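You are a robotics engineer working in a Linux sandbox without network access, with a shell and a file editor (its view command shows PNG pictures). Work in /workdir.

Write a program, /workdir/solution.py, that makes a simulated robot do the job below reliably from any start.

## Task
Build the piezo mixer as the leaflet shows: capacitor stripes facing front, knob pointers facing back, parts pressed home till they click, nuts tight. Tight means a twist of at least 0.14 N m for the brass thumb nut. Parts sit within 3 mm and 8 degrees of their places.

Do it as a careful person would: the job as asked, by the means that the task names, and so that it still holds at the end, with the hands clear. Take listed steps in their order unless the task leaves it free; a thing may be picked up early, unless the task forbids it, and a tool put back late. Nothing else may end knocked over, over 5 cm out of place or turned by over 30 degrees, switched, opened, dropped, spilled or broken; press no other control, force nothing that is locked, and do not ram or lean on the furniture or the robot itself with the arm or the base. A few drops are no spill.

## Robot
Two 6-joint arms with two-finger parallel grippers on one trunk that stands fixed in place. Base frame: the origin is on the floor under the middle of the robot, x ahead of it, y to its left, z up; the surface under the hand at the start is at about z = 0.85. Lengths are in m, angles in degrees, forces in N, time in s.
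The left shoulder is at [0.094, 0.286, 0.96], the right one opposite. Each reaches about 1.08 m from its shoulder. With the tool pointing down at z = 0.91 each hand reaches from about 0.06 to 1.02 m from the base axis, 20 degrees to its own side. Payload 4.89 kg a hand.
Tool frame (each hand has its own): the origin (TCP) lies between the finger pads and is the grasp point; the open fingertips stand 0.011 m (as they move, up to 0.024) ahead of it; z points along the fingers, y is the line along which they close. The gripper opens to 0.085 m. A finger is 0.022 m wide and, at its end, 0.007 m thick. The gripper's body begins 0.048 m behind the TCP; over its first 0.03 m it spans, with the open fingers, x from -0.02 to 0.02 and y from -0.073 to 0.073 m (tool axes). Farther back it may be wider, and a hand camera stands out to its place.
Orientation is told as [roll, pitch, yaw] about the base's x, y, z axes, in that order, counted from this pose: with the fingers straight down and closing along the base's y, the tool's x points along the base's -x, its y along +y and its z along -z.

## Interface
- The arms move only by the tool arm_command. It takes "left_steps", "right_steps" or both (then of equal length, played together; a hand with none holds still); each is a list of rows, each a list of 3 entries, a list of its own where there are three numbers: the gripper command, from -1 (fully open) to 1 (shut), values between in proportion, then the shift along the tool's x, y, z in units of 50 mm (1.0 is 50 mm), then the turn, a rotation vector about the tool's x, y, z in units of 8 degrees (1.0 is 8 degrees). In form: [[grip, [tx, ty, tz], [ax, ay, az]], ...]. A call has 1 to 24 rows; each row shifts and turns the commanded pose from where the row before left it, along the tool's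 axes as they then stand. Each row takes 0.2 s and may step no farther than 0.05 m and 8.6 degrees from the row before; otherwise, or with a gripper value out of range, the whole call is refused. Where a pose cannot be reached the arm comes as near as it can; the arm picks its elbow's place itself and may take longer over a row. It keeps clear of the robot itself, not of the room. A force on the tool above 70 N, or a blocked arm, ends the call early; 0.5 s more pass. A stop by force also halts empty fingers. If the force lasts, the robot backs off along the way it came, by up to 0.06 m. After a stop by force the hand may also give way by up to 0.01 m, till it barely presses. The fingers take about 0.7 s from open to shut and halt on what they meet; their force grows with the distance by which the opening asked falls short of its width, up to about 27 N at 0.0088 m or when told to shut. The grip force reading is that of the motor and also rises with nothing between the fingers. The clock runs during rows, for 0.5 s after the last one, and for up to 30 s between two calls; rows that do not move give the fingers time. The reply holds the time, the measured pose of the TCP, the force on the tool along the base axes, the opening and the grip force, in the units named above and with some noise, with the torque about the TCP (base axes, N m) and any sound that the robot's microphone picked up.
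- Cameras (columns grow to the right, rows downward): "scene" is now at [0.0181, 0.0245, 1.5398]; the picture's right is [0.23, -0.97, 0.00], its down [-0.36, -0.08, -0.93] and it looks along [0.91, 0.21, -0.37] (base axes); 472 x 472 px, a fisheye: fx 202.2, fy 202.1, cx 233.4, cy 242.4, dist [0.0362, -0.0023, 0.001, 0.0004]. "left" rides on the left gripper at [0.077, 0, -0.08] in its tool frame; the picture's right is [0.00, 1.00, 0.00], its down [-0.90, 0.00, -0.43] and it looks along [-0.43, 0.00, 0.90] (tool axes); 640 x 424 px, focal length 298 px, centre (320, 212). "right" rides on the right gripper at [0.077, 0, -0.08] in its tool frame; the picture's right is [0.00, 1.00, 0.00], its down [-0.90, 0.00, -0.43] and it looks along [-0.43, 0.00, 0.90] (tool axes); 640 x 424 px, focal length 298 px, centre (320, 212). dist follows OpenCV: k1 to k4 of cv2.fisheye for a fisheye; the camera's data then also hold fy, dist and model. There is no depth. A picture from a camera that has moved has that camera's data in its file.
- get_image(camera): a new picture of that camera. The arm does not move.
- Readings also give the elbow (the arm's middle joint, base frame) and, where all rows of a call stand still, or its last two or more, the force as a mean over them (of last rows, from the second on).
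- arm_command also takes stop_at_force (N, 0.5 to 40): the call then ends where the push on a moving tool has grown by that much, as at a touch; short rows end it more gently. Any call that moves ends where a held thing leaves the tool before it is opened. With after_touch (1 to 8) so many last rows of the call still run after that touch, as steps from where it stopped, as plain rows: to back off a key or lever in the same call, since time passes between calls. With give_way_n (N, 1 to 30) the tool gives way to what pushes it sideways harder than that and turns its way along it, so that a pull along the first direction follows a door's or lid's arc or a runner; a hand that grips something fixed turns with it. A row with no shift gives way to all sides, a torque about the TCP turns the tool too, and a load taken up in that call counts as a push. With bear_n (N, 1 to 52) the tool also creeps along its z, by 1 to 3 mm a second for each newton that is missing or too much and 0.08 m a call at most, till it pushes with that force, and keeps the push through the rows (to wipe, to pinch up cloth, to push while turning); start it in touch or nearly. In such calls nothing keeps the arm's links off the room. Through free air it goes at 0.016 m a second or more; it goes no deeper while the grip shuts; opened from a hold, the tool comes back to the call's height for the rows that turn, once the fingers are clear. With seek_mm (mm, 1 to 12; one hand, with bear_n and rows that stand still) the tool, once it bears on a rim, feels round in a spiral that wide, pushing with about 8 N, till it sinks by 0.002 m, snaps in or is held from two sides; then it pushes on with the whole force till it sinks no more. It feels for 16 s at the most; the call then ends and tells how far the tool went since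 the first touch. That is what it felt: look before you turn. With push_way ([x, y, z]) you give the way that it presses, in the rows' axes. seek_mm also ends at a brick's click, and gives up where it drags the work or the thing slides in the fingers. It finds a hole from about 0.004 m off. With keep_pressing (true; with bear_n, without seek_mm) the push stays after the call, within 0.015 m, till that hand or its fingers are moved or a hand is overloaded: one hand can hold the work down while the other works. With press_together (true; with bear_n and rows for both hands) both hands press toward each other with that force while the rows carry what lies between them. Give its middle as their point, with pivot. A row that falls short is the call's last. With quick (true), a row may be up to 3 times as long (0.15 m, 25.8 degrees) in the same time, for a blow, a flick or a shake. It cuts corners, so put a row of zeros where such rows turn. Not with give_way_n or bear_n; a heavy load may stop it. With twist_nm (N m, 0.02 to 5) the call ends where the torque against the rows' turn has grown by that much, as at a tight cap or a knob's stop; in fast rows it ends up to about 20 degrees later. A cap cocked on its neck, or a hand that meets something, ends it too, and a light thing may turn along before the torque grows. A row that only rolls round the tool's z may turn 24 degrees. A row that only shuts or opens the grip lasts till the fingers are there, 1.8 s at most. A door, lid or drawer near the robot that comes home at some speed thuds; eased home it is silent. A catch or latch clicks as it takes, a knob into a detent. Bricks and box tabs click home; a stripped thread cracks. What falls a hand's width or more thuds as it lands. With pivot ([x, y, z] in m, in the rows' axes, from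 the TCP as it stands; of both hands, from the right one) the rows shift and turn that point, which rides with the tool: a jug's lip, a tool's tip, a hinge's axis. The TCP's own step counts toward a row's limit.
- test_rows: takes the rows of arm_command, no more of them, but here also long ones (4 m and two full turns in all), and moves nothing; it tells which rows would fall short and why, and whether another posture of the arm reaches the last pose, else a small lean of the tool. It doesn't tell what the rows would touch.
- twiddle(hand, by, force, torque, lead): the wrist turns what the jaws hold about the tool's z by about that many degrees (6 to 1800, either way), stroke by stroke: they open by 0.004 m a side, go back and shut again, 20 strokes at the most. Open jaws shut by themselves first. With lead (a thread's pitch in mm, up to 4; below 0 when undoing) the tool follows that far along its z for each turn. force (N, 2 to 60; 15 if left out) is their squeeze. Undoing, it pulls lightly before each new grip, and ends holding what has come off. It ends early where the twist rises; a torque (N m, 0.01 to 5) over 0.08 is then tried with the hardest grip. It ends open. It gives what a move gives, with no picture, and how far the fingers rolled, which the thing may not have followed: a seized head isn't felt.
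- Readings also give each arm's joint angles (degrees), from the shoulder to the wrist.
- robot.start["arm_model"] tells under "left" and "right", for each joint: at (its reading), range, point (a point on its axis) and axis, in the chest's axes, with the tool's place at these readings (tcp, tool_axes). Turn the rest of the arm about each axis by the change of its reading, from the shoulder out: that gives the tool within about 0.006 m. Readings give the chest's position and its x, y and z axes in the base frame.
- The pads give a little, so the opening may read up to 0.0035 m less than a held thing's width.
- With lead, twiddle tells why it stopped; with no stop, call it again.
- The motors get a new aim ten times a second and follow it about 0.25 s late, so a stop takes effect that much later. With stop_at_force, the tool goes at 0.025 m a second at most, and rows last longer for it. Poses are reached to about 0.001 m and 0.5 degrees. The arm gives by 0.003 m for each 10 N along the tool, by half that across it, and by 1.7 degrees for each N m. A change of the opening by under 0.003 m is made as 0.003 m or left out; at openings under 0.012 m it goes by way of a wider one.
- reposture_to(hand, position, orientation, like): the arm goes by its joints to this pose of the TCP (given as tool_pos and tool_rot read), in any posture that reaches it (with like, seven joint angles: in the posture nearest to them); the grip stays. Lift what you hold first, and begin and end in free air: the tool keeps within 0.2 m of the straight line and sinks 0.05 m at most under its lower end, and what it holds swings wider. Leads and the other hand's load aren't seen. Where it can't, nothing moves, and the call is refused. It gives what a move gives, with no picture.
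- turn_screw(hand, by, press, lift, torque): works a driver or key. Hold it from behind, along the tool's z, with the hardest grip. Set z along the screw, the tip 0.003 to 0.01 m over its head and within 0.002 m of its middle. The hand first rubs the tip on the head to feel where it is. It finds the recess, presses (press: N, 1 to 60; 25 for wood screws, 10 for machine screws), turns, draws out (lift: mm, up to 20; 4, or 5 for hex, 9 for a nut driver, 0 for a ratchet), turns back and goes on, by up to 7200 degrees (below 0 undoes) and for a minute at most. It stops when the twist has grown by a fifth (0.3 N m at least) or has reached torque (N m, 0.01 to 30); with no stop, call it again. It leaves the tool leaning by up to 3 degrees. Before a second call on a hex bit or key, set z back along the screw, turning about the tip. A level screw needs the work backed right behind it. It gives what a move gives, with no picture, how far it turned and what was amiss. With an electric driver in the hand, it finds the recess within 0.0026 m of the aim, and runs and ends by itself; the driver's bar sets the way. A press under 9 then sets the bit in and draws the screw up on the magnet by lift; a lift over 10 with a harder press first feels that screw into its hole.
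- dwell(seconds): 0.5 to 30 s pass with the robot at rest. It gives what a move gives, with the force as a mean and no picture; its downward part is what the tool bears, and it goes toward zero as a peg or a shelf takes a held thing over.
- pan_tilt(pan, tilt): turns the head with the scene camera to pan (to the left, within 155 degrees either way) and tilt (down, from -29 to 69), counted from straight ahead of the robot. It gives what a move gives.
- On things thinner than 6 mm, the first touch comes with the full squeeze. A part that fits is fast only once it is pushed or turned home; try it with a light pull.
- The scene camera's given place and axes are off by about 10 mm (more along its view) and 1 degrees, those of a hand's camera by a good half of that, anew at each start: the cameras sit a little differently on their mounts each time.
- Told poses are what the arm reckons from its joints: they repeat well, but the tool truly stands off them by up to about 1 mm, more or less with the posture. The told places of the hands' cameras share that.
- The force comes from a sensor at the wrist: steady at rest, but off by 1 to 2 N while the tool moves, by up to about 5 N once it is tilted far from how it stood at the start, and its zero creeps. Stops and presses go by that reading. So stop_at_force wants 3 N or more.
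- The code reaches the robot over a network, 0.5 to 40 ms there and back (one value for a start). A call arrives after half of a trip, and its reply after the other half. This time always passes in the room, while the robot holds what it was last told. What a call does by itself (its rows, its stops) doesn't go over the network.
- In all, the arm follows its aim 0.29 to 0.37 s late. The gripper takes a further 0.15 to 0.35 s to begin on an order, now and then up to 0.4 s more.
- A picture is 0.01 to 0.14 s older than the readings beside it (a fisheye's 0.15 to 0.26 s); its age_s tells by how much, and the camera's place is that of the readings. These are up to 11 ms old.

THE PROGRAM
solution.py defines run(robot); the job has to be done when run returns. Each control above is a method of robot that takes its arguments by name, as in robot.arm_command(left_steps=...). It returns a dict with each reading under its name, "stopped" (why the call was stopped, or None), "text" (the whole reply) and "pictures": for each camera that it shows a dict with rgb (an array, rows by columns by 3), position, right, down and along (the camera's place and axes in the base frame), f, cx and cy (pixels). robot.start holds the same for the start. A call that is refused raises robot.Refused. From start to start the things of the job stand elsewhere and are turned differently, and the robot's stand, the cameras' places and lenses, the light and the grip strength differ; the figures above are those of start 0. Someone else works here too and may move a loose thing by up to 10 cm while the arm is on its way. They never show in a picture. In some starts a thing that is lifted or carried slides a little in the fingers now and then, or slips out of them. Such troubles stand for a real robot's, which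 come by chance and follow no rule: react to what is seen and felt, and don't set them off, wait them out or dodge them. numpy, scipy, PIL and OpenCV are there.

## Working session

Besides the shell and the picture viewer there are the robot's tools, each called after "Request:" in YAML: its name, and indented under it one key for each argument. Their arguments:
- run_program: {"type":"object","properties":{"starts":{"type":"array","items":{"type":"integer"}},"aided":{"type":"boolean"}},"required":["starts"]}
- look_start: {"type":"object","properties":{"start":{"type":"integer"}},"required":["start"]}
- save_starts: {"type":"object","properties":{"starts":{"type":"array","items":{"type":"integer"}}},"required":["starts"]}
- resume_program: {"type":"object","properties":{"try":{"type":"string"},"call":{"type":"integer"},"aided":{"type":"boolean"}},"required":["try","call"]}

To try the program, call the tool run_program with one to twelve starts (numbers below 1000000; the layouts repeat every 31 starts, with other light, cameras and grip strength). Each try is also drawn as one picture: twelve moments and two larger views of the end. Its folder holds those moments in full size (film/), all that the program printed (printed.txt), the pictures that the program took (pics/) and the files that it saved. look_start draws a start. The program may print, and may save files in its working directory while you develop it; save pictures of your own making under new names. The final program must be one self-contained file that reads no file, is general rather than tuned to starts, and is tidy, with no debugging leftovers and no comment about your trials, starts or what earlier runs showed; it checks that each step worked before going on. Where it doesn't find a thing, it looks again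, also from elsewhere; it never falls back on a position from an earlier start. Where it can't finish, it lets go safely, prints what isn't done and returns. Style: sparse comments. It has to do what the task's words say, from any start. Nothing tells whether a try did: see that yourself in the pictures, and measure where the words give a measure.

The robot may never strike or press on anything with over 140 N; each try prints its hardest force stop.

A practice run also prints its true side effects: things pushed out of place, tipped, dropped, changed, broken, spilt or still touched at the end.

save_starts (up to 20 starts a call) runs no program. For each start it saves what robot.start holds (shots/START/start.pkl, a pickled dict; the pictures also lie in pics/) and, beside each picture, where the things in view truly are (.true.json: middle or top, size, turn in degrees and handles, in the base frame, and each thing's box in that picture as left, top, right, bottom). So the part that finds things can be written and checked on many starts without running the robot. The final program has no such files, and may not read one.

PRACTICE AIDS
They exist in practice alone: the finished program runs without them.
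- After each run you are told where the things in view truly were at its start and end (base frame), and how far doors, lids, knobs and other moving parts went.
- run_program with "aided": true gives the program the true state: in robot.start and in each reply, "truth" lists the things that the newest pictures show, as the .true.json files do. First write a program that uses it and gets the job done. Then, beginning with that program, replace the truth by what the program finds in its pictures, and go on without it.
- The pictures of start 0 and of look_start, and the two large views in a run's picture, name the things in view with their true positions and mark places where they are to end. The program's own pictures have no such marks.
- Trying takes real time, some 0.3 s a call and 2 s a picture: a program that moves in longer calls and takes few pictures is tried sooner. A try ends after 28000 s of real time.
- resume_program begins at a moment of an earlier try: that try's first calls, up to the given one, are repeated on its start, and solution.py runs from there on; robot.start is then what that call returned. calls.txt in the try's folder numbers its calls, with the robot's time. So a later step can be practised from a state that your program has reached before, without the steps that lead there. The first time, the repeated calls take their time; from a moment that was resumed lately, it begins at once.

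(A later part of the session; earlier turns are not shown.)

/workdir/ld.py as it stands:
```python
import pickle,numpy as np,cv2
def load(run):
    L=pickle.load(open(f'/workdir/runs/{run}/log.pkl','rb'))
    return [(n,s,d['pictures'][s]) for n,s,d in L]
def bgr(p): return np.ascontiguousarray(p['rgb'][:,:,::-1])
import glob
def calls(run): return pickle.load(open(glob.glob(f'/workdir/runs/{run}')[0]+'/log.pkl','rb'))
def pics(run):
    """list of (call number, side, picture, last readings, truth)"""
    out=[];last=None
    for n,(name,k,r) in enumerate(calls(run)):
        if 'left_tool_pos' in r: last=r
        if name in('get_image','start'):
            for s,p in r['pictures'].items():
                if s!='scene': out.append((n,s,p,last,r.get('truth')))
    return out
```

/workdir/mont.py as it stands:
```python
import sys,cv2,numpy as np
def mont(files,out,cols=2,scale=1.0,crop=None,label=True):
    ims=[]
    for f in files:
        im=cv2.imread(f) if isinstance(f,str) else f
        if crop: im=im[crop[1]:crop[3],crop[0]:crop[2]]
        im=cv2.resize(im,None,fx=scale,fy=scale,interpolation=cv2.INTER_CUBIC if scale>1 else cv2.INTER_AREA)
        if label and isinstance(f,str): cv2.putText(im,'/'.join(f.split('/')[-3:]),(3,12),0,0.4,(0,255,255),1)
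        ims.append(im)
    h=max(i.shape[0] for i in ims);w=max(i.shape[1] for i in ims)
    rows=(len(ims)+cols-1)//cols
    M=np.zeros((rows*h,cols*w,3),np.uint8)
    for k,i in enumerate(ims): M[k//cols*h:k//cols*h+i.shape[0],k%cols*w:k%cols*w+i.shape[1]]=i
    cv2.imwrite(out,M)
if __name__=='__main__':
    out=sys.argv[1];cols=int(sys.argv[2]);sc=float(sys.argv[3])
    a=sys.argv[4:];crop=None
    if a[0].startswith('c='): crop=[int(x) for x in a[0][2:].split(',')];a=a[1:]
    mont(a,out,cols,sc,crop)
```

```bash
cd /workdir && cat src/30_fit* src/40_find*
```

```text
RANDOM = np.random.default_rng(0)


def twist_pose(twist):
    return pose(twist[:3], cv2.Rodrigues(np.array(twist[3:], float))[0])


def pose_twist(T):
    return np.r_[T[:3, 3], np.radians(rotvec(T[:3, :3]))]


def adjoint(T):
    R = T[:3, :3]
    return np.block([[R, np.cross(T[:3, 3], R.T).T], [np.zeros((3, 3)), R]])


def spread(mm, degrees):
    """The information matrix of a pose that is known to so many mm and degrees."""
    return np.diag(1 / np.r_[np.ones(3) * mm * MM, np.radians(np.ones(3) * degrees)] ** 2)


class View:
    """A picture of a hand camera."""

    def __init__(self, picture, mount, tint=None):
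        axes = np.stack([picture["right"], picture["down"], picture["along"]], 1)
        self.told = pose(picture["position"], Rotation.from_matrix(axes).as_matrix())
        self.mount = mount
        self.f, self.centre = picture["f"], np.array([picture["cx"], picture["cy"]]) - 0.5
        self.rgb = np.asarray(picture["rgb"], np.float32)
        self.size = np.array(self.rgb.shape[1::-1])
        self.tint = mat_tint(self.rgb) if tint is None else tint
        self.code = colour_codes(self.rgb, self.tint)
        self.hands, self.known = [], []
        u, v = np.meshgrid(*((np.arange(0.5, n, 2) - c) / self.f for n, c in zip(self.size, self.centre)))
        self.rays = np.float32(np.dstack([u, v, 1 + 0 * u]))

    @property
    def camera(self):
        return self.told @ self.mount

    def pixels(self, local):
        return local[..., :2] / np.maximum(local[..., 2:], 0.01) * self.f + self.centre

    def project(self, points):
        return self.pixels(apply(inv(self.camera), points))

    def inside(self, px, margin=2):
        return ((px > margin) & (px < self.size - 1 - margin)).all(-1)

    def expect(self, known):
        """Draws known things into the view: they hide what lies behind them, and explain their own colours."""
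        self.known = self.hands + known
        nearness = np.maximum(self.rays @ np.float32(self.camera[2, :3] / (TABLE - self.camera[2, 3])), 0.5)
        paint = np.full(nearness.shape, PAINT["mat"], np.uint8)
        for shape, T in self.known:
            into = inv(self.camera) @ T
            normals = shape.all_planes[..., :3] @ into[:3, :3].T
            offsets = shape.all_planes[..., 3] + normals @ into[:3, 3]
            for solid, corners, n, d in zip(shape.solids, shape.all_corners, normals, offsets):
                local = apply(into, corners)
                px = self.pixels(local) / 2 if local[:, 2].min() > 0 else np.array([(0, 0), self.size])
                (u0, v0), (u1, v1) = np.clip([px.min(0), px.max(0) + 2], 0, self.size // 2).astype(int)
                if u1 > u0 and v1 > v0 and local[:, 2].max() > 0 and (d < 0).any():
                    window = np.s_[v0:v1, u0:u1]
                    crossing = np.tensordot(np.float32(n / (d + 1e-12)[:, None]), self.rays[window], (1, 2))
                    entry = crossing[d < 0].min(0)
                    front = (entry > crossing[d >= 0].max(0)) & (entry > nearness[window])
                    nearness[window][front], paint[window][front] = entry[front], PAINT[solid.paint]
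        self.depth, self.paint = (cv2.resize(a, self.size, interpolation=cv2.INTER_NEAREST) for a in (1 / nearness, paint))
        ground = GROUND[self.paint, self.code]
        self.ground = np.where(cv2.dilate(self.paint, disc(2)) > 0, cv2.dilate(ground, disc(2)), ground)

    def evidence(self, shape, poses):
        """For each pose: the log odds of the shape's colours, summed over its pixels, and how many of these show."""
        poses = np.float32(poses).reshape(-1, 4, 4)
        skin, to_camera = np.float32(shape.skin), np.float32(inv(self.camera)) @ poses
        turn = to_camera[:, :3, :3].transpose(0, 2, 1)
        local = skin[:, :3] @ turn + to_camera[:, None, :3, 3]
        depth = np.maximum(local[..., 2], 0.01)
        area = np.maximum(-np.einsum("npk,npk->np", skin[:, 3:6] @ turn, local), 0) * skin[:, 6] * self.f**2 / depth**3
        u, v = ((local[..., k] / depth * self.f + (self.centre[k] + 0.5)).astype(np.int32) for k in (0, 1))
        shown = (u >= 0) & (u < self.size[0]) & (v >= 0) & (v < self.size[1])
        pixel = (v * self.size[0] + u) * shown
        area *= shown & (depth < self.depth.take(pixel) + 6 * MM)
        odds = LIKELIHOOD.take(shape.paints * LIKELIHOOD.shape[1] + self.code.take(pixel)) - self.ground.take(pixel)
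        return (np.clip(odds, -2, 2) * area).sum(1), area.sum(1)

    def edge_samples(self, shape, T):
        """Indices of the shape's edge samples that this view shows."""
        to_camera = inv(self.camera) @ T
        eye = inv(to_camera)[:3, 3]
        rows = shape.edges
        ray = unit(eye - rows[:, :3])
        first, second = dot(ray, rows[:, 6:9]), dot(ray, rows[:, 9:12])
        shown = np.where(rows[:, 12] > 0, first * second < 0, np.maximum(first, second) > 0.12)
        local = apply(to_camera, rows[:, :3])
        index = np.flatnonzero(shown & self.inside(self.pixels(local), 4) & (local[:, 2] > 0.03))
        for other, at in [(shape, T), *self.known]:
            into = inv(at) @ T
            index = index[~other.hides(apply(into, rows[index, :3]), apply(into, eye))]
        return index

    def profiles(self, shape, T, index, reach):
        """Across edge samples: steps in pixels, the edge strength at each, and the steps that a twist of the shape makes."""
        to_camera = inv(self.camera) @ T
        rows = shape.edges[index]
        local = apply(to_camera, rows[:, :3])
        px = self.pixels(local)
        along = unit(self.pixels(local + 1e-4 * rows[:, 3:6] @ to_camera[:3, :3].T) - px)
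        normal = along[:, ::-1] * (1, -1)
        steps = np.arange(-2 * math.ceil(reach + 1.5), 2 * math.ceil(reach + 1.5) + 1) / 2
        across = px[:, None] + steps[:, None] * normal[:, None]
        colour = sum(cv2.remap(self.rgb, np.float32(across + s * along[:, None]), None, cv2.INTER_LINEAR) for s in (-1, 0, 1))
        ahead, behind = colour[:, 4:] + colour[:, 3:-1], colour[:, 1:-3] + colour[:, :-4]
        strength = np.linalg.norm(ahead - behind, axis=2) / (30 + 0.014 * (ahead + behind).sum(2))
        slope = np.c_[normal, -dot(normal, local[:, :2]) / local[:, 2]] * self.f / local[:, 2:]
        return steps[3:-3], strength, np.c_[slope, np.cross(local, slope)] @ adjoint(to_camera)

    def equations(self, shape, T, index, reach):
        """Normal equations for a twist of the shape, and how many of its edge samples lie on edges of the picture."""
        if len(index) < 8:
            return np.zeros((6, 6)), np.zeros(6), 0.0
        steps, strength, slopes = self.profiles(shape, T, index, 2 * reach)
        merit = ridges(strength) * np.exp(-0.5 * (steps / reach) ** 2)
        best = merit.argmax(1)
        before, peak, after = (strength[np.arange(len(best)), best + k] for k in range(3))
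        offset = steps[best] + 0.25 * np.clip((before - after) / (before - 2 * peak + after - 1e-6), -1, 1)
        weight = (merit.max(1) > 0) * peak**2 / (peak**2 + 1)
        found = weight @ np.exp(-0.5 * (offset / 0.8) ** 2)
        weight *= min(1, 60 / len(index)) / (1 + (offset / (0.6 * reach)) ** 2) ** 2
        return slopes.T * weight @ slopes, slopes.T @ (weight * offset), found


def ridges(strength):
    before, peak, after = strength[:, :-2], strength[:, 1:-1], strength[:, 2:]
    return ((peak >= before) & (peak > after)) * peak / (peak + 1.8)


def fit_edges(views, shape, T, prior, reaches=(3, 2, 1.2, 0.8), anchor=None):
    """Refines a pose; prior tells how well the anchor (T itself if none) is known, in the shape's axes."""
    anchor = T if anchor is None else anchor
    for reach in reaches:
        samples = [view.edge_samples(shape, T) for view in views]
        for _ in range(3):
            H, g, found = map(sum, zip(*(view.equations(shape, T, index, reach) for view, index in zip(views, samples))))
            T = T @ twist_pose(np.linalg.solve(H + prior, g - prior @ pose_twist(inv(anchor) @ T)))
    return T, found / max(1, sum(map(len, samples)))


def leaps(views, shape, T, prior, count=4):
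    """A few poses about T, within what prior allows, that lay many of the shape's edges on those of the pictures."""
    root, tables, slopes = np.linalg.cholesky(np.linalg.inv(prior)), [], []
    for view in views:
        index = view.edge_samples(shape, T)
        if len(index) >= 8:
            _, strength, slope = view.profiles(shape, T, index[::1 + len(index) // 400], 30)
            tables.append(cv2.GaussianBlur(ridges(strength), (11, 1), 2) * 5)
            slopes.append(slope @ root)
    if not tables:
        return [T]
    table, slope = np.concatenate(tables), np.float32(np.concatenate(slopes))
    middle = table.shape[1] // 2

    def merit(draws):
        columns = np.clip(2 * np.float32(draws) @ slope.T + (middle + 0.5), 0, 2 * middle).astype(np.int32)
        return table.take(columns + table.shape[1] * np.arange(len(table))).mean(-1) - 0.006 * dot(draws, draws)

    draws = RANDOM.standard_normal((4000, 6)) * 1.2
    draws = draws[np.argsort(-merit(draws))[:40]]
    for scale in (0.3, 0.15, 0.08):
        family = draws[:, None] + scale * np.r_[np.zeros((1, 6)), RANDOM.standard_normal((30, 6))]
        draws = family[np.arange(len(draws)), merit(family).argmax(1)]
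    chosen = []
    for draw in draws[np.argsort(-merit(draws))]:
        if all(np.std(slope @ (draw - other)) > 1 for other in chosen):
            chosen.append(draw)
    return [T @ twist_pose(root @ draw) for draw in chosen[:count]]


def rough_mount(view, tips):
    """The shift of a camera on its mount that lays the fingertips' edges on those in its picture."""
    tool = view.told @ inv(LENS)
    index = view.edge_samples(tips, tool)[::2]
    local = apply(inv(LENS), tips.edges[index, :3])
    along = unit(view.pixels(local + 1e-4 * tips.edges[index, 3:6] @ LENS[:3, :3]) - view.pixels(local))
    grey = cv2.GaussianBlur(np.log(view.rgb.mean(2) + 20), (0, 0), 1.0)
    gradient = np.dstack([cv2.Sobel(grey, -1, 1, 0), cv2.Sobel(grey, -1, 0, 1)]) / 8
    gradient /= np.linalg.norm(gradient, axis=2, keepdims=True) + 0.03
    best = np.zeros(3)
    for reach, step in ((15, 1.0), (1, 0.25)):
        axis = np.arange(-reach, reach + step, step) * MM
        shifts = best + np.stack(np.meshgrid(axis, axis, axis), -1).reshape(-1, 3)
        px = view.pixels(local - shifts[:, None]).astype(np.float32)
        found = cv2.remap(gradient, px, None, cv2.INTER_LINEAR)
        best = shifts[np.abs(dot(found, along[:, ::-1] * (1, -1))).mean(1).argmax()]
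    return pose(best)


SPINS = np.array([pose(R=rot(EZ, angle)) for angle in range(0, 360, 4)])


class Form:
    """What a kind of thing looks like, and how it can lie: turned by one of rests, the usual one first."""

    def __init__(self, solids, paint, step, rests=(np.eye(3),), spin=0, yaw=1, stand=0):
        self.shape, self.sketch = Shape(solids, min(2, step / 2), step / 2), Shape(solids, 99, step)
        self.paint, self.rests = PAINT[paint], rests
        self.spin, self.yaw, self.stand = spin, yaw, stand * MM
        self.middle, self.radius = self.shape.middle, self.shape.radius
        self.large = self.radius > 0.05
        if self.large:
            self.shape.drop_covered_skin()
            self.sketch.drop_covered_skin()
        self.body = Shape([s for s in solids if s.seen], 99, 1.5 * step).points
        self.details = Shape([s for s in solids if not s.seen], 99, 1) if spin else None
        main = self.sketch.skin[self.sketch.paints == self.paint]
        self.area, self.heart = main[:, 6].sum() / (1.5 if self.large else 3), main[:, :3].mean(0)

    def gap(self, poses, ground):
        """How far the thing is above the table, or above the relief of what lies there; pins may sink into that."""
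        poses = np.reshape(poses, (-1, 4, 4))
        gap = (poses[:, 2, :3] @ self.shape.outer.T).min(1) + poses[:, 2, 3] - TABLE - self.stand
        if ground is None:
            return gap
        points = self.body @ poses[:, :3, :3].transpose(0, 2, 1) + poses[:, None, :3, 3]
        inner = 0.85 * points + 0.15 * points.mean(1, keepdims=True)
        return np.minimum(gap, (points[..., 2] - ground.under(inner, 0)).min(1))

    def rested(self, poses, ground=None, level=True):
        """The poses lifted out of the ground; level ones are also let down on it."""
        gap = self.gap(poses, ground)
        return shifted(poses, -(gap if level else np.minimum(gap, 0))[:, None] * EZ)

    def at(self, centres, turns):
        poses = np.tile(np.eye(4), (len(turns), 1, 1))
        poses[:, :3, :3], poses[:, :3, 3] = turns, centres - turns @ self.middle
        return poses

    def lying(self, point, rests, step, ground=None):
        """Level poses at a point, at every so many degrees."""
        turns = np.array([rot(EZ, yaw) @ rest for rest in rests for yaw in range(0, 360, step)])
        return self.rested(self.at(point, turns), ground)

    def play(self, mm, degrees, level):
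        """How far a pose may be off: mm and degrees along the base's axes, then degrees about its own axis."""
        free, tilt = not level or self.stand > 0, min(degrees, 0.1 * mm / self.radius)
        return np.array([mm, mm, free * min(mm, 3), free * tilt, free * tilt, self.yaw * degrees, 2 * self.spin * degrees])

    def settled(self, T, ground):
        """The pose set level on the ground if it nearly is, and whether it is."""
        up = T[2, :3]
        level = max([*np.eye(3), *-np.eye(3), self.spin * unit(up * (1, 1, 0))], key=up.dot)
        upright = self.at(apply(T, self.middle), (T[:3, :3] @ Rotation.align_vectors(up, level)[0].as_matrix())[None])
        if level @ up > math.cos(math.radians(6)) and abs(self.gap(upright, ground)[0]) < 3 * MM:
            return self.rested(upright, ground)[0], True
        return T, False


def evidence(views, shape, poses):
    return sum(np.array(view.evidence(shape, poses)) for view in views)


def likeness(views, form, T):
    """The mean log odds of a thing's pixels, from -2 to 2, and their number."""
    odds, area = evidence(views, form.shape, T)[:, 0]
    return odds / (area + 20), area


def climb(views, form, seeds, play, ground=None):
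    """The pose that best explains the colours, and its log odds; play gives the first steps, as Form.play does."""
    poses, value = seeds, evidence(views, form.sketch, seeds)[0]
    for keep, scale in ((24, 1), (16, 0.8), (10, 0.6), (6, 0.4), (3, 0.3), (2, 0.2), (1, 0.12), (1, 0.07)):
        best = np.argsort(-value)[:keep]
        poses, value = poses[best], value[best]
        parents = np.repeat(poses, 240 // keep, 0)
        noise = RANDOM.standard_normal((len(parents), 7)) * play * scale
        turn, spin = (Rotation.from_rotvec(v, degrees=True).as_matrix() for v in (noise[:, 3:6], noise[:, 6:] * EZ))
        centres = parents[:, :3, :3] @ form.middle + parents[:, :3, 3] + MM * noise[:, :3]
        children = form.at(centres, turn @ parents[:, :3, :3] @ spin)
        if ground is not None:
            children = form.rested(children, ground, level=play[2] == 0)
        values = np.c_[value, evidence(views, form.sketch, children)[0].reshape(len(poses), -1)]
        family = np.concatenate([poses[:, None], children.reshape(len(poses), -1, 4, 4)], 1)
        poses, value = family[np.arange(len(poses)), values.argmax(1)], values.max(1)
    return poses[0], value[0]


def information(form, T, play, axes=np.eye(3)):
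    """A play as climb takes it, as an information matrix in the thing's axes."""
    into = adjoint(inv(T) @ pose(apply(T, form.middle), axes))
    covariance = into @ np.linalg.inv(spread(np.maximum(play[:3], 0.05), np.maximum(play[3:6], 0.03))) @ into.T
    covariance[5, 5] += math.radians(play[6]) ** 2
    return np.linalg.inv(covariance)


def sightings(views, form):
    """Points where the views show patches of a thing's main colour, the best first."""
    found = []
    for view in views:
        odds = LIKELIHOOD[form.paint].take(view.code) - view.ground
        mask = (odds > 1) & (view.depth < 0.6) & ~np.isin(view.paint, (PAINT["pad"], PAINT["paper"]))
        mask = cv2.morphologyEx(np.uint8(mask), cv2.MORPH_OPEN, np.ones((2, 2), np.uint8))
        count, label, _, centres = cv2.connectedComponentsWithStats(cv2.dilate(mask, disc(3)))
        for area, centre in zip(np.bincount(label[mask > 0], minlength=count)[1:], centres[1:]):
            ray = view.camera[:3, :3] @ np.r_[(centre - view.centre) / view.f, 1]
            depth = view.depth[int(centre[1]), int(centre[0])] - 0.01 / max(-ray[2], 0.1)
            share = area * (depth / view.f) ** 2 / form.area
            if 0.06 < share < 3 and unit(ray)[2] < -0.5:
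                found.append((abs(math.log(share)), view.camera[:3, 3] + depth * ray))
    points = []
    for _, point in sorted(found, key=lambda f: f[0]):
        if all(np.linalg.norm(point - other) > form.radius for other in points):
            points.append(point)
    return points


def pose_near(views, form, point, ground=None):
    """The likeliest pose of a thing whose main colour shows at a point, and whether it rests level."""
    step = 0.2 * form.radius / MM
    flat, free = form.play(step, 10, True) * (1, 1, 0, 0, 0, 1, 1), form.play(step, 12, False)
    tries = []
    for rank, (_, rests) in enumerate(itertools.groupby(form.rests, lambda rest: round(rest[2, 2]))):
        seeds = form.lying(point, list(rests), 20)
        seeds = form.rested(shifted(seeds, seeds[:, :3, :3] @ (form.middle - form.heart)), ground)
        tries.append((*climb(views, form, seeds, flat, ground), 0.06 * rank))
    if ground is not None:
        tumbled = form.at(point + RANDOM.normal(0, 3 * MM, (600, 3)), Rotation.random(600, RANDOM).as_matrix())
        for seeds in (np.array([T for T, _, _ in tries]), form.rested(tumbled, ground, level=False)):
            T, _ = climb(views, form, seeds, free, ground)
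            tries.append((*climb(views, form, T[None], free / 2, ground), 0.15))
    most, fits = max(abs(value) for _, value, _ in tries) + 1, []
    for T, value, handicap in sorted(tries, key=lambda t: -t[1])[:3]:
        T, level = form.settled(T, ground)
        T, found = refit(views, form, T, form.play(2, 3, level))
        fits.append((found + value / most - handicap, T, level))
    return max(fits, key=lambda fit: fit[0])[1:]


def refit(views, form, T, play, axes=np.eye(3), any_spin=False):
    """The pose near T that best fits the pictures' edges and colours, and the share of its edges that are found."""
    if any_spin and form.spin:
        T = refit(views, form, T, play, axes)[0] @ SPINS
        T = T[evidence(views, form.shape, T)[0].argmax()]
    prior = information(form, T, play, axes)

    def merit(fit):
        off = pose_twist(inv(T) @ fit[0])
        return fit[1] + 0.15 * likeness(views, form, fit[0])[0] - 0.008 * off @ prior @ off

    return max((fit_edges(views, form.shape, at, prior, (1.5, 0.8), T) for at in leaps(views, form.shape, T, prior)), key=merit)


def right_way_round(views, form, T, play):
    """Refines the pose of a round thing that lies on its side; its small details tell which end is which."""
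    fits, heart = [], form.heart * EZ
    for angle in (0, 180):
        at, found = refit(views, form, T @ pose(heart, rot(EX, angle)) @ pose(-heart), play, any_spin=True)
        odds, area = evidence(views, form.details, at @ SPINS)
        best = (evidence(views, form.shape, at @ SPINS)[0] + 3 * odds).argmax()
        fits.append((found + 0.2 * odds[best] / (area[best] + 5), at @ SPINS[best]))
        dbg("  end", f"f{found:.2f} pins {odds[best] / (area[best] + 5):.2f}")
    return max(fits, key=lambda fit: fit[0])[1]
```

```bash
cd /workdir && cat src/45_bench* src/60_arm* src/65_kinds* src/70_route*
```

```text
GRID = np.stack(np.meshgrid(np.arange(0.1, 1.35, 0.005), np.arange(-0.5, 1, 0.005), [TABLE], indexing="ij"), -1)[:, :, 0]


class Thing:
    def __init__(self, name, form):
        self.name, self.form = name, form
        self.pose, self.level, self.last_seen, self.inspected, self.home = None, True, None, False, None

    @property
    def middle(self):
        return apply(self.pose, self.form.middle)

    @property
    def askew(self):
        """Whether a small thing lies otherwise than is usual for it."""
        return not self.form.large and not (self.level and abs(self.pose[2, :3] @ self.form.rests[0][2]) > 0.9)

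    def lose(self):
        if self.pose is not None:
            self.pose, self.last_seen, self.inspected = None, self.middle, False


def table_map(views, paint):
    """The cells of the table's plane that show a paint in some view."""
    cells = np.zeros(GRID.shape[:2], np.uint8)
    for view in views:
        mask = np.uint8((LIKELIHOOD[PAINT[paint]] > LIKELIHOOD.min(0) + 1.5).take(view.code))
        cells |= cv2.remap(mask, np.float32(view.project(GRID)), None, cv2.INTER_NEAREST)
    return cv2.morphologyEx(cells, cv2.MORPH_OPEN, disc(2))


def mat_edges(views):
    """The x of the mat's front and back and the y of its right and left, as far as the views show it."""
    count, label, stats, _ = cv2.connectedComponentsWithStats(table_map(views, "mat"))
    if count < 2:
        raise Trouble("the mat isn't in sight")
    mat = label == 1 + stats[1:, 4].argmax()
    return (*GRID[mat.sum(1) > 10, 0, 0][[0, -1]], *GRID[0, mat.sum(0) > 10, 1][[0, -1]])


class Bench:
    """What is known of the table and the things on it."""

    def __init__(self, things):
        self.things, self.furniture = things, []

    def measure(self, views):
        """Finds the mat, the walls at its left and back, the leaflet on it and the clutter to its right."""
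        self.front, back, self.right, self.wall = mat_edges(views)
        x, y = GRID[..., 0], GRID[..., 1]
        paper = table_map(views, "paper") > table_map(views, "mat")
        paper &= (x > self.front + 0.2) & (y > self.right) & (y < self.wall)
        paper = cv2.morphologyEx(np.uint8(paper), cv2.MORPH_OPEN, np.ones((1, 69), np.uint8)) > 0
        rows = np.flatnonzero(paper.any(1))
        foot, left = (x[rows[0], 0] - 0.005, y[0, paper[rows[0]]].max()) if len(rows) else (back - 0.2, self.wall)
        self.foot = foot
        foot, left, back, right, front = np.array([foot, left, back, self.right, self.front]) / MM
        solids = [box(foot + 100 + 5 * i, left - 210, 200 - 10 * i, 440, 17 * i, 17 * i + 17, "paper") for i in range(16)]
        solids += [box(back + 200, 0, 400, 2000, 0, 1000, "paper"), box(foot + 180, right - 300, 400, 600, 0, 320, "paper"),
                   box(front + 500, right - 335, 1000, 600, 0, 45, "paper")]
        self.furniture = [(Shape(solids, 2000, 2000), pose(TABLE * EZ))]

    def placed(self, *without):
        return self.furniture + [(t.form.shape, t.pose) for t in self.things if t.pose is not None and t not in without]

    def on_mat(self, point):
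        return self.front < point[0] < self.foot + 0.15 and self.right < point[1] < self.wall

    def ground_at(self, point, form):
        """The relief of the large things if a small thing at a point may rest on one of them."""
        large = [(t.form.shape, t.pose) for t in self.things if t.form.large and t.pose is not None]
        near = [(shape, T) for shape, T in large if shape.depth(apply(inv(T), point)) < form.radius]
        return Relief(near, self.wall) if near and not form.large else None

    def show(self, views, *without):
        for view in views:
            view.expect(self.placed(*without))

    def find(self, views):
        """Looks for all things whose place isn't known, the large ones first."""
        lost = [t for t in self.things if t.pose is None]
        for group in [[t] for t in lost if t.form.large] + [[t for t in lost if not t.form.large]]:
            if not group:
                continue
            self.show(views)
            sites = self.sites(views, dict.fromkeys(t.form for t in group))
            worth = [[site[t.form][0] if t.form in site else 0 for site in sites] for t in group]
            for row, column in zip(*linear_sum_assignment(worth, maximize=True)):
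                if worth[row][column] > 0.3:
                    thing, (_, T, level) = group[row], sites[column][group[row].form]
                    form, play = thing.form, thing.form.play(2, 3, level)
                    turned = [T @ pose(R=rot(EZ, angle)) for angle in (0, 180)[:1 + (thing.name == "rack")]]
                    fits = [refit(views, form, at, play) for at in turned]
                    thing.pose, thing.level = max(fits, key=lambda fit: fit[1])[0], level
                    if form.spin and abs(T[2, 2]) < 0.9:
                        thing.pose = right_way_round(views, form, thing.pose, play)
                    dbg("found", thing.name, thing.middle / MM, T[2, :3] * 10, level, round(worth[row][column], 2), ERR(thing))

    def sites(self, views, forms):
        """For each place where one of some forms may lie: how well each of them fits there, and how it would lie."""
        candidates = []
        for form in forms:
            for point in [p for p in sightings(views, form) if self.on_mat(p)][:2 if form.large else 8]:
                showing = [v for v in views if v.inside(v.project(point), -20 - 800 * form.radius)]
                T, level = pose_near(showing, form, point, self.ground_at(point, form))
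                like, area = likeness(showing, form, T)
                free = not any(overlap(form, T, t.form, t.pose) for t in self.things if t.pose is not None)
                if like > 0.3 and area > 120 and free and self.on_mat(apply(T, form.middle)):
                    candidates.append((like * area, like, form, T, level))
        leaders, sites = [], []
        for odds, like, form, T, level in sorted(candidates, key=lambda c: -c[0]):
            same = [i for i, (_, other, at) in enumerate(leaders) if overlap(form, T, other, at) or overlap(other, at, form, T)]
            if not same:
                same = [len(sites)]
                leaders.append((odds, form, T))
                sites.append({})
            sites[same[0]].setdefault(form, (like * odds / leaders[same[0]][0], T, level))
        return sites

    def review(self, view, *without):
        """Looks anew for things that a view should show and doesn't, and for those that are missing."""
        for thing in [t for t in self.things if t.pose is not None and t not in without]:
            distance = np.linalg.norm(thing.middle - view.camera[:3, 3])
            if distance < 0.4 and view.inside(view.project(thing.middle), 20):
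                self.show([view], thing)
                like, area = likeness([view], thing.form, thing.pose)
                if like < -0.2 and area > 0.5 * thing.form.area * (view.f / distance) ** 2:
                    dbg("DOUBT", thing.name, round(like, 2), int(area), ERR(thing))
                    self.track(thing, [view], 3, 8)
        self.find([view])

    def track(self, thing, views, mm, degrees):
        """Refines the pose of a thing on the table from close views; false if they show that it isn't there."""
        form, upright = thing.form, thing.pose[2, 2] > 0.7
        self.show(views, thing)
        play = form.play(mm, degrees, thing.level) * (1, 1, 1, 1, 1, 1, upright)
        T, found = refit(views, form, thing.pose, play, any_spin=upright)
        like, area = likeness(views, form, T)
        dbg("  track", thing.name, DIFF(thing.pose, T), f"f{found:.2f} l{like:.2f}", int(area), ERR(thing, T))
        if area > (6000 if form.large else 300):
            if found > 0.3 and found + 0.2 * like > 0.5:
                thing.pose = T
            else:
                thing.lose()
        return thing.pose is not None

    def track_held(self, thing, view):
        """Refines the pose of a thing in the fingers, allowing for a slide only where the view shows one."""
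        form, axes = thing.form, (view.told @ inv(LENS))[:3, :3]
        self.show([view], thing)
        standing = abs(thing.pose[:3, 2] @ axes[:, 2]) > 0.7
        T, found = refit([view], form, thing.pose, np.array([0.5, 0.3, 0.2, 0, 0.2, 0.3 * form.yaw, 0]), axes)
        tilt = min(4, 0.2 * 1 / form.radius)
        play = np.array([1.5, 0.3, 3, 0, tilt, 0.3 * form.yaw, 3 * form.spin * standing])
        slid, found_slid = refit([view], form, thing.pose, play, axes, any_spin=standing)
        dbg("  held", thing.name, DIFF(thing.pose, T, axes), f"f{found:.2f} l{likeness([view], form, T)[0]:.2f}", ERR(thing, T))
        distance, angle = gap_between(T, slid)
        if found_slid > found + 0.06 and (distance > 1.2 * MM or angle > 6):
            T, found = slid, found_slid
            dbg("  SLID", thing.name, DIFF(thing.pose, T, axes), f"f{found:.2f} l{likeness([view], form, T)[0]:.2f}", ERR(thing, T))
        if found + 0.2 * likeness([view], form, T)[0] < 0.3:
            raise Trouble(f"the {thing.name} sits askew in the fingers")
        thing.pose = T

    def relief(self, *without):
        return Relief(self.placed(*without), self.wall)

    def free_spots(self, relief):
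        """Bare places on the mat, those that both hands reach best coming first."""
        points = GRID[::2, ::2].reshape(-1, 3)
        x, y = points[:, 0], points[:, 1]
        points = points[(x > self.front + 0.07) & (x < self.foot - 0.1) & (y > self.right + 0.06) & (y < self.wall - 0.2)]
        points, spots = points[relief.under(points, 56) <= TABLE + MM], []
        for point in points[np.argsort(np.hypot(points[:, 0] - 0.42, points[:, 1] - 0.03))]:
            if len(spots) < 4 and all(np.linalg.norm(point - spot) > 0.07 for spot in spots):
                spots.append(point)
        return spots


def overlap(form, T, other, at):
    """Whether a good part of a thing would lie inside another."""
    core = 0.7 * form.body + 0.3 * form.middle
    return np.mean(other.shape.depth(apply(inv(at) @ T, core)) < -0.5 * MM) > 0.2


class Arm:
    def __init__(self, robot, side):
        self.robot, self.side = robot, side
        self.grip, self.mount, self.tint = -1.0, np.eye(4), None
        self.load, self.held, self.width, self.clicked = None, np.eye(4), 0.0, False
        self.read(robot.start)

    def read(self, reply):
        side = self.side
        turn = Rotation.from_euler("xyz", reply[f"{side}_tool_rot"], degrees=True).as_matrix()
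        self.tool = pose(reply[f"{side}_tool_pos"], turn @ DOWN)
        self.joints = np.array(reply[f"{side}_joint angles"])[[0, 1, 3, 4, 5, 6]]
        self.opening = float(np.clip(reply[f"{side}_gripper_width"], 0, 0.085))
        self.squeeze = reply[f"{side}_gripper_force"]
        self.stopped = reply["stopped"] or ""
        self.clicked |= any(sound in str(reply.get("heard")) for sound in ("snap", "click"))
        if self.load:
            self.load.pose = self.tool @ self.held

    def follow(self, tools, rest=0, **options):
        """Moves through tool poses, then stands still for so many rows; false if it was stopped."""
        steps = [inv(a) @ b for a, b in zip([self.tool, *tools], tools)] + [np.eye(4)] * rest
        rows = [[self.grip, (s[:3, 3] / 0.05).tolist(), (rotvec(s[:3, :3]) / 8).tolist()] for s in steps]
        return self.send(rows, **options)

    def send(self, rows, **options):
        for first in range(0, len(rows), 24):
            self.read(self.robot.arm_command(**{f"{self.side}_steps": rows[first:first + 24]}, **options))
            if self.load and self.opening < self.width / 4:
                raise Trouble(f"the {self.load.name} slipped out of the fingers")
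            if self.stopped:
                return False
        return True

    def roll(self, degrees, **options):
        count = math.ceil(abs(degrees) / 23.9)
        return self.send([[self.grip, [0, 0, 0], [0, 0, degrees / count / 8]]] * count, **options)

    def move(self, goal, step=0.03, rest=0, **options):
        return self.follow(line(self.tool, goal, step), rest, **options)

    def settle(self, goal):
        for _ in range(2):
            if gap_between(self.tool, goal)[0] > 0.5 * MM:
                self.move(goal, stop_at_force=6)

    def set_opening(self, opening):
        self.grip = float(np.clip(1 - opening / 0.0425, -1, 1))

    def jaws(self, opening):
        self.set_opening(opening)
        self.follow([], rest=1)

    def grasp(self, thing, carry):
        """Shuts the jaws, which centre the thing and lay it flat between them."""
        self.jaws(0)
        if not (carry.width / 4 if carry.loose else carry.width - 4 * MM) < self.opening < carry.width + 4 * MM:
            raise Trouble(f"the fingers didn't close on the {thing.name} as expected")
        off = inv(self.tool) @ thing.pose @ carry.grasp
        self.held = pose(off[:3, 3] * (1, 0, 1), rot(EY, rotvec(off[:3, :3])[1])) @ inv(carry.grasp)
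        self.load, self.width = thing, carry.width
        thing.pose = self.tool @ self.held

    def release(self, gap=RELEASE_GAP):
        self.load = None
        self.jaws(self.width + 2 * gap)

    def load_points(self):
        return apply(self.held, self.load.form.body) if self.load else None

    def press(self, force, rest=6, **options):
        """Pushes straight down."""
        self.follow([], rest, bear_n=force, push_way=(-self.tool[2, :3]).tolist(), **options)

    def look(self):
        return self.view(self.robot.get_image(camera=self.side)["pictures"][self.side])

    def view(self, picture):
        view = View(picture, self.mount, self.tint)
        view.hands, self.tint = [(finger_shape(round(self.opening / MM)), view.told @ inv(LENS))], view.tint
        return view

    def calibrate(self):
        """Finds how the camera sits on its mount from the open fingers in the first picture."""
        tips = Shape(fingertip_solids(self.opening), 1, 20)
        view = View(self.robot.start["pictures"][self.side], np.eye(4), np.ones(3))
        view.mount = rough_mount(view, tips)
        tool = view.told @ inv(LENS)
        seen, _ = fit_edges([view], tips, tool, spread(10, 0.7), (2, 1.2, 0.8))
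        self.mount = inv(view.told) @ tool @ inv(seen) @ view.camera


@functools.cache
def finger_shape(opening_mm):
    return Shape(finger_solids(opening_mm * MM), 50, 50)


def on_chassis(place, height, yaw=0):
    return pose(np.r_[place, height] * MM, rot(EZ, yaw))


class Kind:
    """A kind of part: how it is held, how its seat takes it and which turns of it are alike.

    Above its seat it first touches at the height rim; the fingertips stay above floor in its own frame (mm).
    Parts that never lie upright have grasps to give them to the other hand with.
    """

    def __init__(self, name, form, pinches, floor, rim, turns=(0,), lean=25, force=27, give=None):
        self.name, self.form, self.grasps, self.give = name, form, Grasps(pinches), give
        self.floor, self.rim, self.lean, self.force = (EZ, floor * MM), rim * MM, lean, force
        self.turns = [pose(R=rot(EZ, turn)) for turn in turns]

    def steep(self, grasps):
        """Costs of grasps for putting the part in."""
        lean = np.degrees(np.arccos(np.clip(-grasps[:, 2, 2], -1, 1)))
        return np.where(lean < self.lean + 1, lean / 25, np.inf)


def leaflet_steps():
    """The parts and their seats on the chassis, in the leaflet's order."""
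    upright, on_side, on_head = np.eye(3), rot(EX, 90), rot(EX, 180)
    rolled = [upright, *(on_side @ rot(EZ, angle) for angle in range(0, 360, 60)), on_head]
    battery = Kind("battery", Form(battery_solids(), "teal", 4.5, [upright, on_side]),
                   flat_pinches(EY, 26, 10, 8), 7, 6)
    beside_stripe = ((range(70, 111, 10), 0), ((0, 180), 1), (range(250, 291, 10), 2))
    capacitor = Kind("capacitor", Form(capacitor_solids(), "purple", 3.5, rolled, spin=1),
                     [p for angles, cost in beside_stripe for height, deep, more in ((13, 8, 0), (19, 5, 1.5))
                      for p in round_pinches(21.3, height, deep, cost + more, angles)], 3, 7.3,
                     give=Grasps(round_pinches(21.3, -1, 8, angles=range(0, 360, 5)), [0]))
    module = Kind("module", Form(module_solids(), "orange", 4.5, [upright, on_side, on_head]),
                  [p for axis in (EX, EY) for p in flat_pinches(axis, 27.8, 8, 8) + flat_pinches(axis, 27.8, 11, 3, 1)],
                  2.5, 6.8, range(0, 360, 90))
    panel = Kind("panel", Form(panel_solids(), "grey", 8, stand=12), flat_pinches(EX, 52, 12, 8, y=6.5), 5, 13, lean=35, force=8)
    nut = Kind("nut", Form(nut_solids(), "brass", 3, [upright, on_side], yaw=0), round_pinches(20, 5, 3), 2, 9,
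               range(0, 360, 30), lean=0, force=8)
    steps = [(battery, on_chassis(BATTERY_BAY, BOARD + 2.3))]
    steps += [(capacitor, on_chassis(place, SOCKET_TOP + 0.7)) for place in CAP_SOCKETS]
    steps += [(module, on_chassis(MODULE_SOCKET, SOCKET_TOP + 0.7))]
    for colour, x in CHANNEL_X.items():
        sides = flat_pinches(EY, 38.3, 15, 8) + flat_pinches(EY, 38.3, 15, 2.5, 1)
        card = Kind(f"{colour} card", Form(card_solids(colour), colour, 4, [rot(EY, 90), on_head]),
                    flat_pinches(EX, 11.6, 19, 7) + sides, 4, 5.5, (0, 180), give=Grasps(sides, range(-15, 16, 5)))
        steps += [(card, on_chassis((x, 0), SLOT_TOP + 2))]
    steps += [(panel, on_chassis((0, 0), POST_TOP - 0.4))] + [(nut, on_chassis(place, 60.7)) for place in POSTS]
    for colour, place in SHAFTS.items():
        knob = Kind(f"{colour} knob", Form(knob_solids(colour), colour, 3, rolled, spin=1),
                    round_pinches(26 if colour == "black" else 19, 8, 5), 3, 10.5)
        steps += [(knob, on_chassis(place, 61.2))]
    return steps


def cheapest(carries):
    return min(filter(None, carries), key=lambda carry: carry.cost, default=None)


def price(route):
    """How awkward one carry or a hand-over is; the slant that each hand-over has doesn't count."""
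    return sum(carry.cost for carry in route) - 5 * (len(route) - 1) if route else np.inf


class Planner:
    """Finds the way of one part to its seat: in one hand, from hand to hand, or first to a stop-over."""

    def __init__(self, arms, bench, kind, thing, seats):
        self.arms, self.kind, self.seats, self.start = arms, kind, seats, thing.pose
        self.relief = bench.relief(thing)
        self.spots = bench.free_spots(self.relief)

    def carry(self, grasps, start, ends, floors=(), extra=None):
        return cheapest(plan_carry(arm, grasps, start, ends, floors, self.relief, extra) for arm in self.arms)

    def finish(self, start):
        """The one or two carries that bring the part from a pose into its seat, or None."""
        kind = self.kind
        direct = self.carry(kind.grasps, start, self.seats, [kind.floor], kind.steep)
        routes = [direct and [direct]]
        if kind.give and price(routes[0]) > 4:
            routes += [self.hand_over(start, *pair) for pair in (self.arms, self.arms[::-1])]
        return min(routes, key=price)

    def hand_over(self, start, giver, taker):
        side = SIDE[taker.side]
        give = plan_carry(giver, self.kind.give, start, [start], [], self.relief)
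        for spot in self.spots if give else ():
            offer = pose(spot + 0.085 * EZ, rot(EX, 45 * side) @ rot(EZ, 90 * side) @ DOWN)
            q, cost = posture(giver.side, offer[None])
            if np.isfinite(cost[0]) and self.relief.arm_clear(giver.side, q)[0]:
                give.end = offer @ inv(give.grasp)
                if take := self.take_over(taker, give.end, give.grasp, give.width):
                    return [give, take]
        return None

    def take_over(self, taker, start, other_grasp, other_width):
        """The carry that takes the part at a pose out of the other hand and into its seat."""
        kind, fingers = self.kind, finger_shape(round(other_width / MM))
        width = round(kind.grasps.width.min() / MM)
        tips = hand_points(width + 14, width)[0][::3]

        def clear_of_giver(grasps):
            cost = kind.steep(grasps)
            usable = np.flatnonzero(np.isfinite(cost))
            into = inv(other_grasp) @ grasps[usable]
            gap = fingers.depth(tips @ into[:, :3, :3].transpose(0, 2, 1) + into[:, None, :3, 3]).min(1)
            cost[usable] += np.where(gap > 2 * MM, np.maximum(5 - gap / MM, 0) / 3, np.inf)
            return cost

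        grasps = kind.grasps.where(kind.grasps.width < (width + 2) * MM)
        return plan_carry(taker, grasps, start, self.seats, [kind.floor], self.relief, clear_of_giver)

    def stop_over(self, limit):
        """A carry to a bare spot from where the part goes on at a price under limit, or at least lies nearer to upright."""
        form, start, fallback = self.kind.form, self.start, None
        rests = [rest for rest in form.rests if not (self.kind.give and rest[2, 2] > 0.9)]
        for spot in self.spots[:2]:
            for rest in rests:
                ends = list(form.lying(spot, [rest], 30))
                while ends and (carry := self.carry(self.kind.grasps, start, ends, [level_floor(ends[0])])):
                    if max(price(self.finish(carry.end)), carry.cost) < limit:
                        return carry
                    if rest[2, 2] > start[2, 2] + 0.5 and limit == np.inf:
                        fallback = fallback or carry
                    ends = [end for end in ends if gap_between(end, carry.end)[1] > 40]
        return fallback

    def fetch(self):
        """A carry that brings the part to a bare spot in whatever pinch reaches it."""
        form, start = self.kind.form, self.start
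        middle = pose(apply(start, form.middle))
        grasps = Grasps(loose_pinches(apply(start, form.shape.points) - middle[:3, 3]), range(25, 160, 5))
        lift = (middle[2, 3] - TABLE - form.gap(start, None)[0]) * EZ
        ends = [pose(spot + lift, rot(EZ, yaw)) for spot in self.spots[:2] for yaw in range(0, 360, 45)]
        carry = self.carry(grasps, middle, ends, [level_floor(ends[0])])
        if carry:
            carry.grasp, carry.end = inv(start) @ middle @ carry.grasp, carry.end @ inv(middle) @ start
            carry.loose = True
        return carry
```

```bash
cd /workdir && cat sh.sh exp/logged.py dev.py && ls runs | tail -12 && ls runs/012* 
```

```text
#!/bin/bash
# sh.sh run [from-regex] [lines] : compact log, without plain moves and pictures
f=$(ls -d runs/$1*|head -1)/out.txt
sed -n "/${2:-=====}/,\$p" $f | grep -vE "^#[0-9]+ pic" | grep -E "^[^#]|stopped|heard|went|twiddle${ALL:+|.}" | sed -E "s/'left_steps'/L/; s/'right_steps'/R/; s/'stop_at_force'/sf/; s/stopped in row ([0-9]+) \((left|right) hand\): the force on the tool changed by as much as was asked/STOP@\1/; s/; the commanded pose.*//; s/np.float64//g; s/the (left|right) tool went since the first touch/went/; s/stopped in row [0-9]+ \([a-z]+ hand\)://; s/it sank and bears again, or is held from two sides/SANK/; s/ r[0-9.]+ //; s/array//g; s/-0\. /0 /g; s/\. / /g; s/\.\]/]/g; s/ +/ /g; s/\[ /[/g; s/capacitor/cap/" | cut -c1-${W:-200} | head -${3:-60}


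import pickle as _pk, time as _tm, traceback as _tb
_OUT = open("out.txt", "w")
_LOG, _STATES, _TRACKS = [], [], []


def dbg(*a):
    with np.printoptions(precision=1, suppress=True, linewidth=200):
        print(*(np.array(x) if isinstance(x, tuple) else x for x in a), file=_OUT, flush=True)


class Logged:
    def __init__(self, robot):
        self._r, self.start, self.Refused, self._n, self._p = robot, robot.start, robot.Refused, 0, 0
        self._limit = 1e9
        _LOG.append(("start", {}, robot.start))

    def __getattr__(self, name):
        def call(**k):
            t0 = _tm.time()
            r = getattr(self._r, name)(**k)
            r["real"] = _tm.time() - t0
            self._n += 1
            _LOG.append((name, k, r))
            opts = {a: (len(b) if a.endswith("steps") else b) for a, b in k.items() if a != "push_way"}
            if name == "get_image":
                dbg(f"#{self._n} pic", k["camera"], f"r{r['real']:.1f}")
                return r
            if r["time"] > self._limit:
                raise RuntimeError("out of time")
            s = k.get("hand") or ("left" if "left_steps" in k else "right")
            extra = [l for l in r["text"].split("\n") if not l.startswith(("time", "left_", "right_", "chest", "head", "hardest", "stops so", "left joints", "right joints"))]
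            if s + "_tool_pos" in r:
                dbg(f"#{self._n} t{r['time']} r{r['real']:.1f} {name if name != 'arm_command' else ''} {opts} p{r[s+'_tool_pos']} F{r[s+'_force']} w{r[s+'_gripper_width']*1000:.1f} g{r[s+'_gripper_force']}", *extra)
            return r
        return call


def logged(job):
    def run(robot):
        t = _tm.time(), _tm.process_time()
        try:
            job(Logged(robot))
        except Exception:
            dbg(_tb.format_exc()); print(_tb.format_exc()[-200:])
        _pk.dump(_LOG, open("log.pkl", "wb"))
        _pk.dump(_TRACKS, open("tracks.pkl", "wb"))
        with open("recs.pkl", "wb") as f:
            _Pickler(f).dump(_RECS)
        print("real", round(_tm.time() - t[0]), "cpu", round(_tm.process_time() - t[1]), "from", _tm.strftime("%X", _tm.gmtime(t[0])))
    return run


def DIFF(A, B, axes=np.eye(3)):
    return np.r_[axes.T @ (B[:3, 3] - A[:3, 3]) / MM, axes.T @ rotvec(B[:3, :3] @ A[:3, :3].T)]


def ERR(thing, T=None):
    T = thing.pose if T is None else T
    truth = next((r["truth"] for _, _, r in _LOG[::-1] if r.get("truth")), [])
    shape = thing.form.shape
    middle = apply(T, (0, 0, 0.037) if thing.name == "chassis" else shape.middle)
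    c = [t for t in truth if all(w in t["name"] for w in thing.name.split())]
    if not c:
        return "E-"
    t = min(c, key=lambda t: np.linalg.norm(t["centre"] - middle))
    _TRACKS.append((len(_LOG) - 1, thing.name, T, t))
    tilt = np.degrees(np.arccos(np.clip(T[2, 2], -1, 1)))
    v = -T[:3, 2] if t["tilt"] > 60 else T[:3, 0]
    period = 90 if thing.name == "module" else 180 if "card" in thing.name or t["tilt"] > 60 else 360
    yaw = (np.degrees(np.arctan2(v[1], v[0])) - t["yaw"] + period / 2) % period - period / 2
    return f"E{((middle - t['centre']) / MM).round(1)} tilt {tilt:.0f}/{t['tilt']} yaw {0 if thing.name == 'nut' else yaw:.1f}"


class _Pickler(_pk.Pickler):
    def persistent_id(self, o):
        if isinstance(o, type) and globals().get(o.__name__) is o:
            return o.__name__
        if isinstance(o, Logged):
            return "robot"


def CHECKPOINT(job, done):
    things = [(t.name, t.pose, t.level) for t in job.bench.things]
    if done == 0:
        with open("job.pkl", "wb") as f:
            _Pickler(f).dump(job)
    _STATES.append((len(_LOG) - 1, things))
    _pk.dump(_STATES, open("states.pkl", "wb"))
    return f"cpu {_tm.process_time():.0f}"


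_RECS = []


def _record(cls, name):
    inner = getattr(cls, name)

    def light(a, twin):
        if isinstance(a, View):
            return ("view", a.n, a.side, a.mount, a.tint, list(a.hands))
        return [light(x, twin) for x in a] if isinstance(a, list) else twin.get(a, a) if isinstance(a, Thing) else a

    def outer(bench, *a):
        b = copy.copy(bench)
        twin = {t: copy.copy(t) for t in bench.things}
        b.things = list(twin.values())
        truth = next((r["truth"] for _, _, r in _LOG[::-1] if r.get("truth")), [])
        _RECS.append((len(_LOG) - 1, name, b, [light(x, twin) for x in a], truth))
        return inner(bench, *a)
    setattr(cls, name, outer)


for _name in ("track", "track_held", "find"):
    _record(Bench, _name)
_view, _job_fit, _job_init = Arm.view, Job.fit, Job.__init__


def _numbered(arm, picture):
    view = _view(arm, picture)
    view.n, view.side = (0 if picture is arm.robot.start["pictures"].get(arm.side) else len(_LOG) - 1), arm.side
    return view


def _some_steps(job, robot):
    _job_init(job, robot)
    key = np.r_[robot.start["left_tool_pos"], robot.start["right_tool_pos"]]
    steps = next((steps for at, steps in PLANS if np.abs(key - at).max() < 0.002), range(18))
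    job.steps = [job.steps[i] for i in steps]
    robot._limit = 200 + 100 * len(job.steps)


Arm.view, Job.__init__ = _numbered, _some_steps
import glob,sys,pickle,time
for _f in sorted(glob.glob('/workdir/src/*.py')): exec(compile(open(_f).read(),_f,'exec'))
from ld import load,bgr,calls,pics
from mont import mont
np.set_printoptions(precision=2,suppress=True,linewidth=160)
def draw(view,items,scale=3,crop=True,margin=15,gain=None):
    im=view.rgb[:,:,::-1]
    im=np.clip(im*(gain or 1),0,255).astype('u1')
    im=cv2.resize(im,None,fx=scale,fy=scale,interpolation=cv2.INTER_CUBIC);A=[]
    for shape,T in items:
        idx=view.edge_samples(shape,T);px=view.project(apply(T,shape.edges[idx,:3]));A.append(px)
        for u,v in (px+.5)*scale-.5: cv2.circle(im,(int(round(u)),int(round(v))),0 if scale<3 else 1,(255,0,255),-1)
    A=np.concatenate(A)
    if crop and len(A):
        a=np.maximum((A.min(0)-margin)*scale,0).astype(int);b=((A.max(0)+margin)*scale).astype(int);im=im[a[1]:b[1],a[0]:b[0]]
    return im
def fitdims(views,Ts,solids,which,reach=1.5,step=1.0):
    """per solid: refit bounding extents; prints new (cx,cy,w,d,low,high)"""
    for it,r in enumerate((reach*2,reach,reach,reach*.6)):
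        sh=Shape(solids,step,20);N={i:[np.eye(6)*1e7,np.zeros(6),0] for i in which}
        for v,T in zip(views,Ts):
            idx=v.edge_samples(sh,T)
            if len(idx)<5: continue
            off,w,J=v.match(sh,T,idx,r);w=w/(1+(off/(.6*r))**2)**2
            for i in which:
                m=sh.edge_of[idx]==i;s=solids[i]
                Jl=J[m,:3]@(inv(v.camera)@T@s.at)[:3,:3];P=apply(inv(s.at),sh.edges[idx[m],:3])
                lo=np.r_[s.outline.min(0),s.low];hi=np.r_[s.outline.max(0),s.high];t=(P-lo)/(hi-lo)
                if s.flat: t[:,2]=1
                K=np.c_[Jl*(1-t),Jl*t];N[i][0]+=K.T*w[m]@K;N[i][1]+=K.T@(w[m]*off[m]);N[i][2]+=w[m].sum()
        for i in which:
            s=solids[i];d=np.linalg.solve(N[i][0],N[i][1]);lo=np.r_[s.outline.min(0),s.low];hi=np.r_[s.outline.max(0),s.high]
            l2,h2=lo+d[:3],hi+d[3:]
            if s.flat: l2[2]=h2[2]-.05*MM
            s.outline=l2[:2]+(s.outline-lo[:2])/(hi-lo)[:2]*(h2-l2)[:2];s.low,s.high=l2[2],h2[2]
    for i in which:
        s=solids[i];lo,hi=s.outline.min(0)/MM,s.outline.max(0)/MM
        print(i,s.paint,'c',((lo+hi)/2).round(1),'s',(hi-lo).round(1),'z',round(s.low/MM,1),round(s.high/MM,1),'n',int(N[i][2]))
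def dbg(*a):
    if VERBOSE: print(*a)
VERBOSE=False
ERR=DIFF=lambda *a:""
class Stub:
    def __init__(s,start): s.start=start
def views_of(run,skip_start=True):
    """[(call number, side, View, readings, truth)] with calibrated mounts"""
    C=calls(run);arms={h:Arm(Stub(C[0][2]),h) for h in SIDE}
    for a in arms.values(): a.calibrate()
    out=[]
    for n,s,p,last,t in pics(run):
        if n==0 and skip_start: continue
        arms[s].read(last);v=arms[s].view(p);v.known=list(v.hands);out.append((n,s,v,last,t))
    return out
def true_pose(t,shape):
    n=t['name'];R=rot(EZ,t['yaw'])
    if 'card' in n:
        if abs(t['tilt']-90)>1: return None
        R=R@np.array([EZ,EY,-EX]).T
    elif t['tilt']>1: return None
    return pose(np.array(t['centre'])-R@shape.middle,R)
def solids_for(n):
    w=n.split()
    return (chassis_solids() if 'chassis' in n else panel_solids() if 'panel' in n else battery_solids() if 'battery' in n else capacitor_solids() if 'capac' in n else module_solids() if 'module' in n else card_solids(w[0]) if 'card' in n else nut_solids() if 'nut' in n else knob_solids('black' if 'black' in n else w[0]) if 'knob' in n else None)
def all_truth(run):
    T={}
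    for name,k,r in calls(run):
        for t in r.get('truth') or []: T.setdefault((t['name'],*np.round(np.array(t['centre'][:2])/.008)),t)
    return list(T.values())
008_start9
009_start1
010_start0
010_start1
010_start8
011_start4
011_start5
011_start6
012_start4
012_start5
012_start6
012_start8
runs/012_start4:
calls.txt
film
film.png
job.pkl
log.pkl
out.txt
pics
printed.txt
recs.pkl
solution.py
states.pkl
tracks.pkl

runs/012_start5:
calls.txt
film
film.png
job.pkl
log.pkl
out.txt
pics
printed.txt
recs.pkl
solution.py
states.pkl
tracks.pkl

runs/012_start6:
calls.txt
film
film.png
job.pkl
log.pkl
out.txt
pics
printed.txt
recs.pkl
solution.py
states.pkl
tracks.pkl

runs/012_start8:
calls.txt
film
film.png
job.pkl
log.pkl
out.txt
pics
printed.txt
recs.pkl
solution.py
states.pkl
tracks.pkl
```

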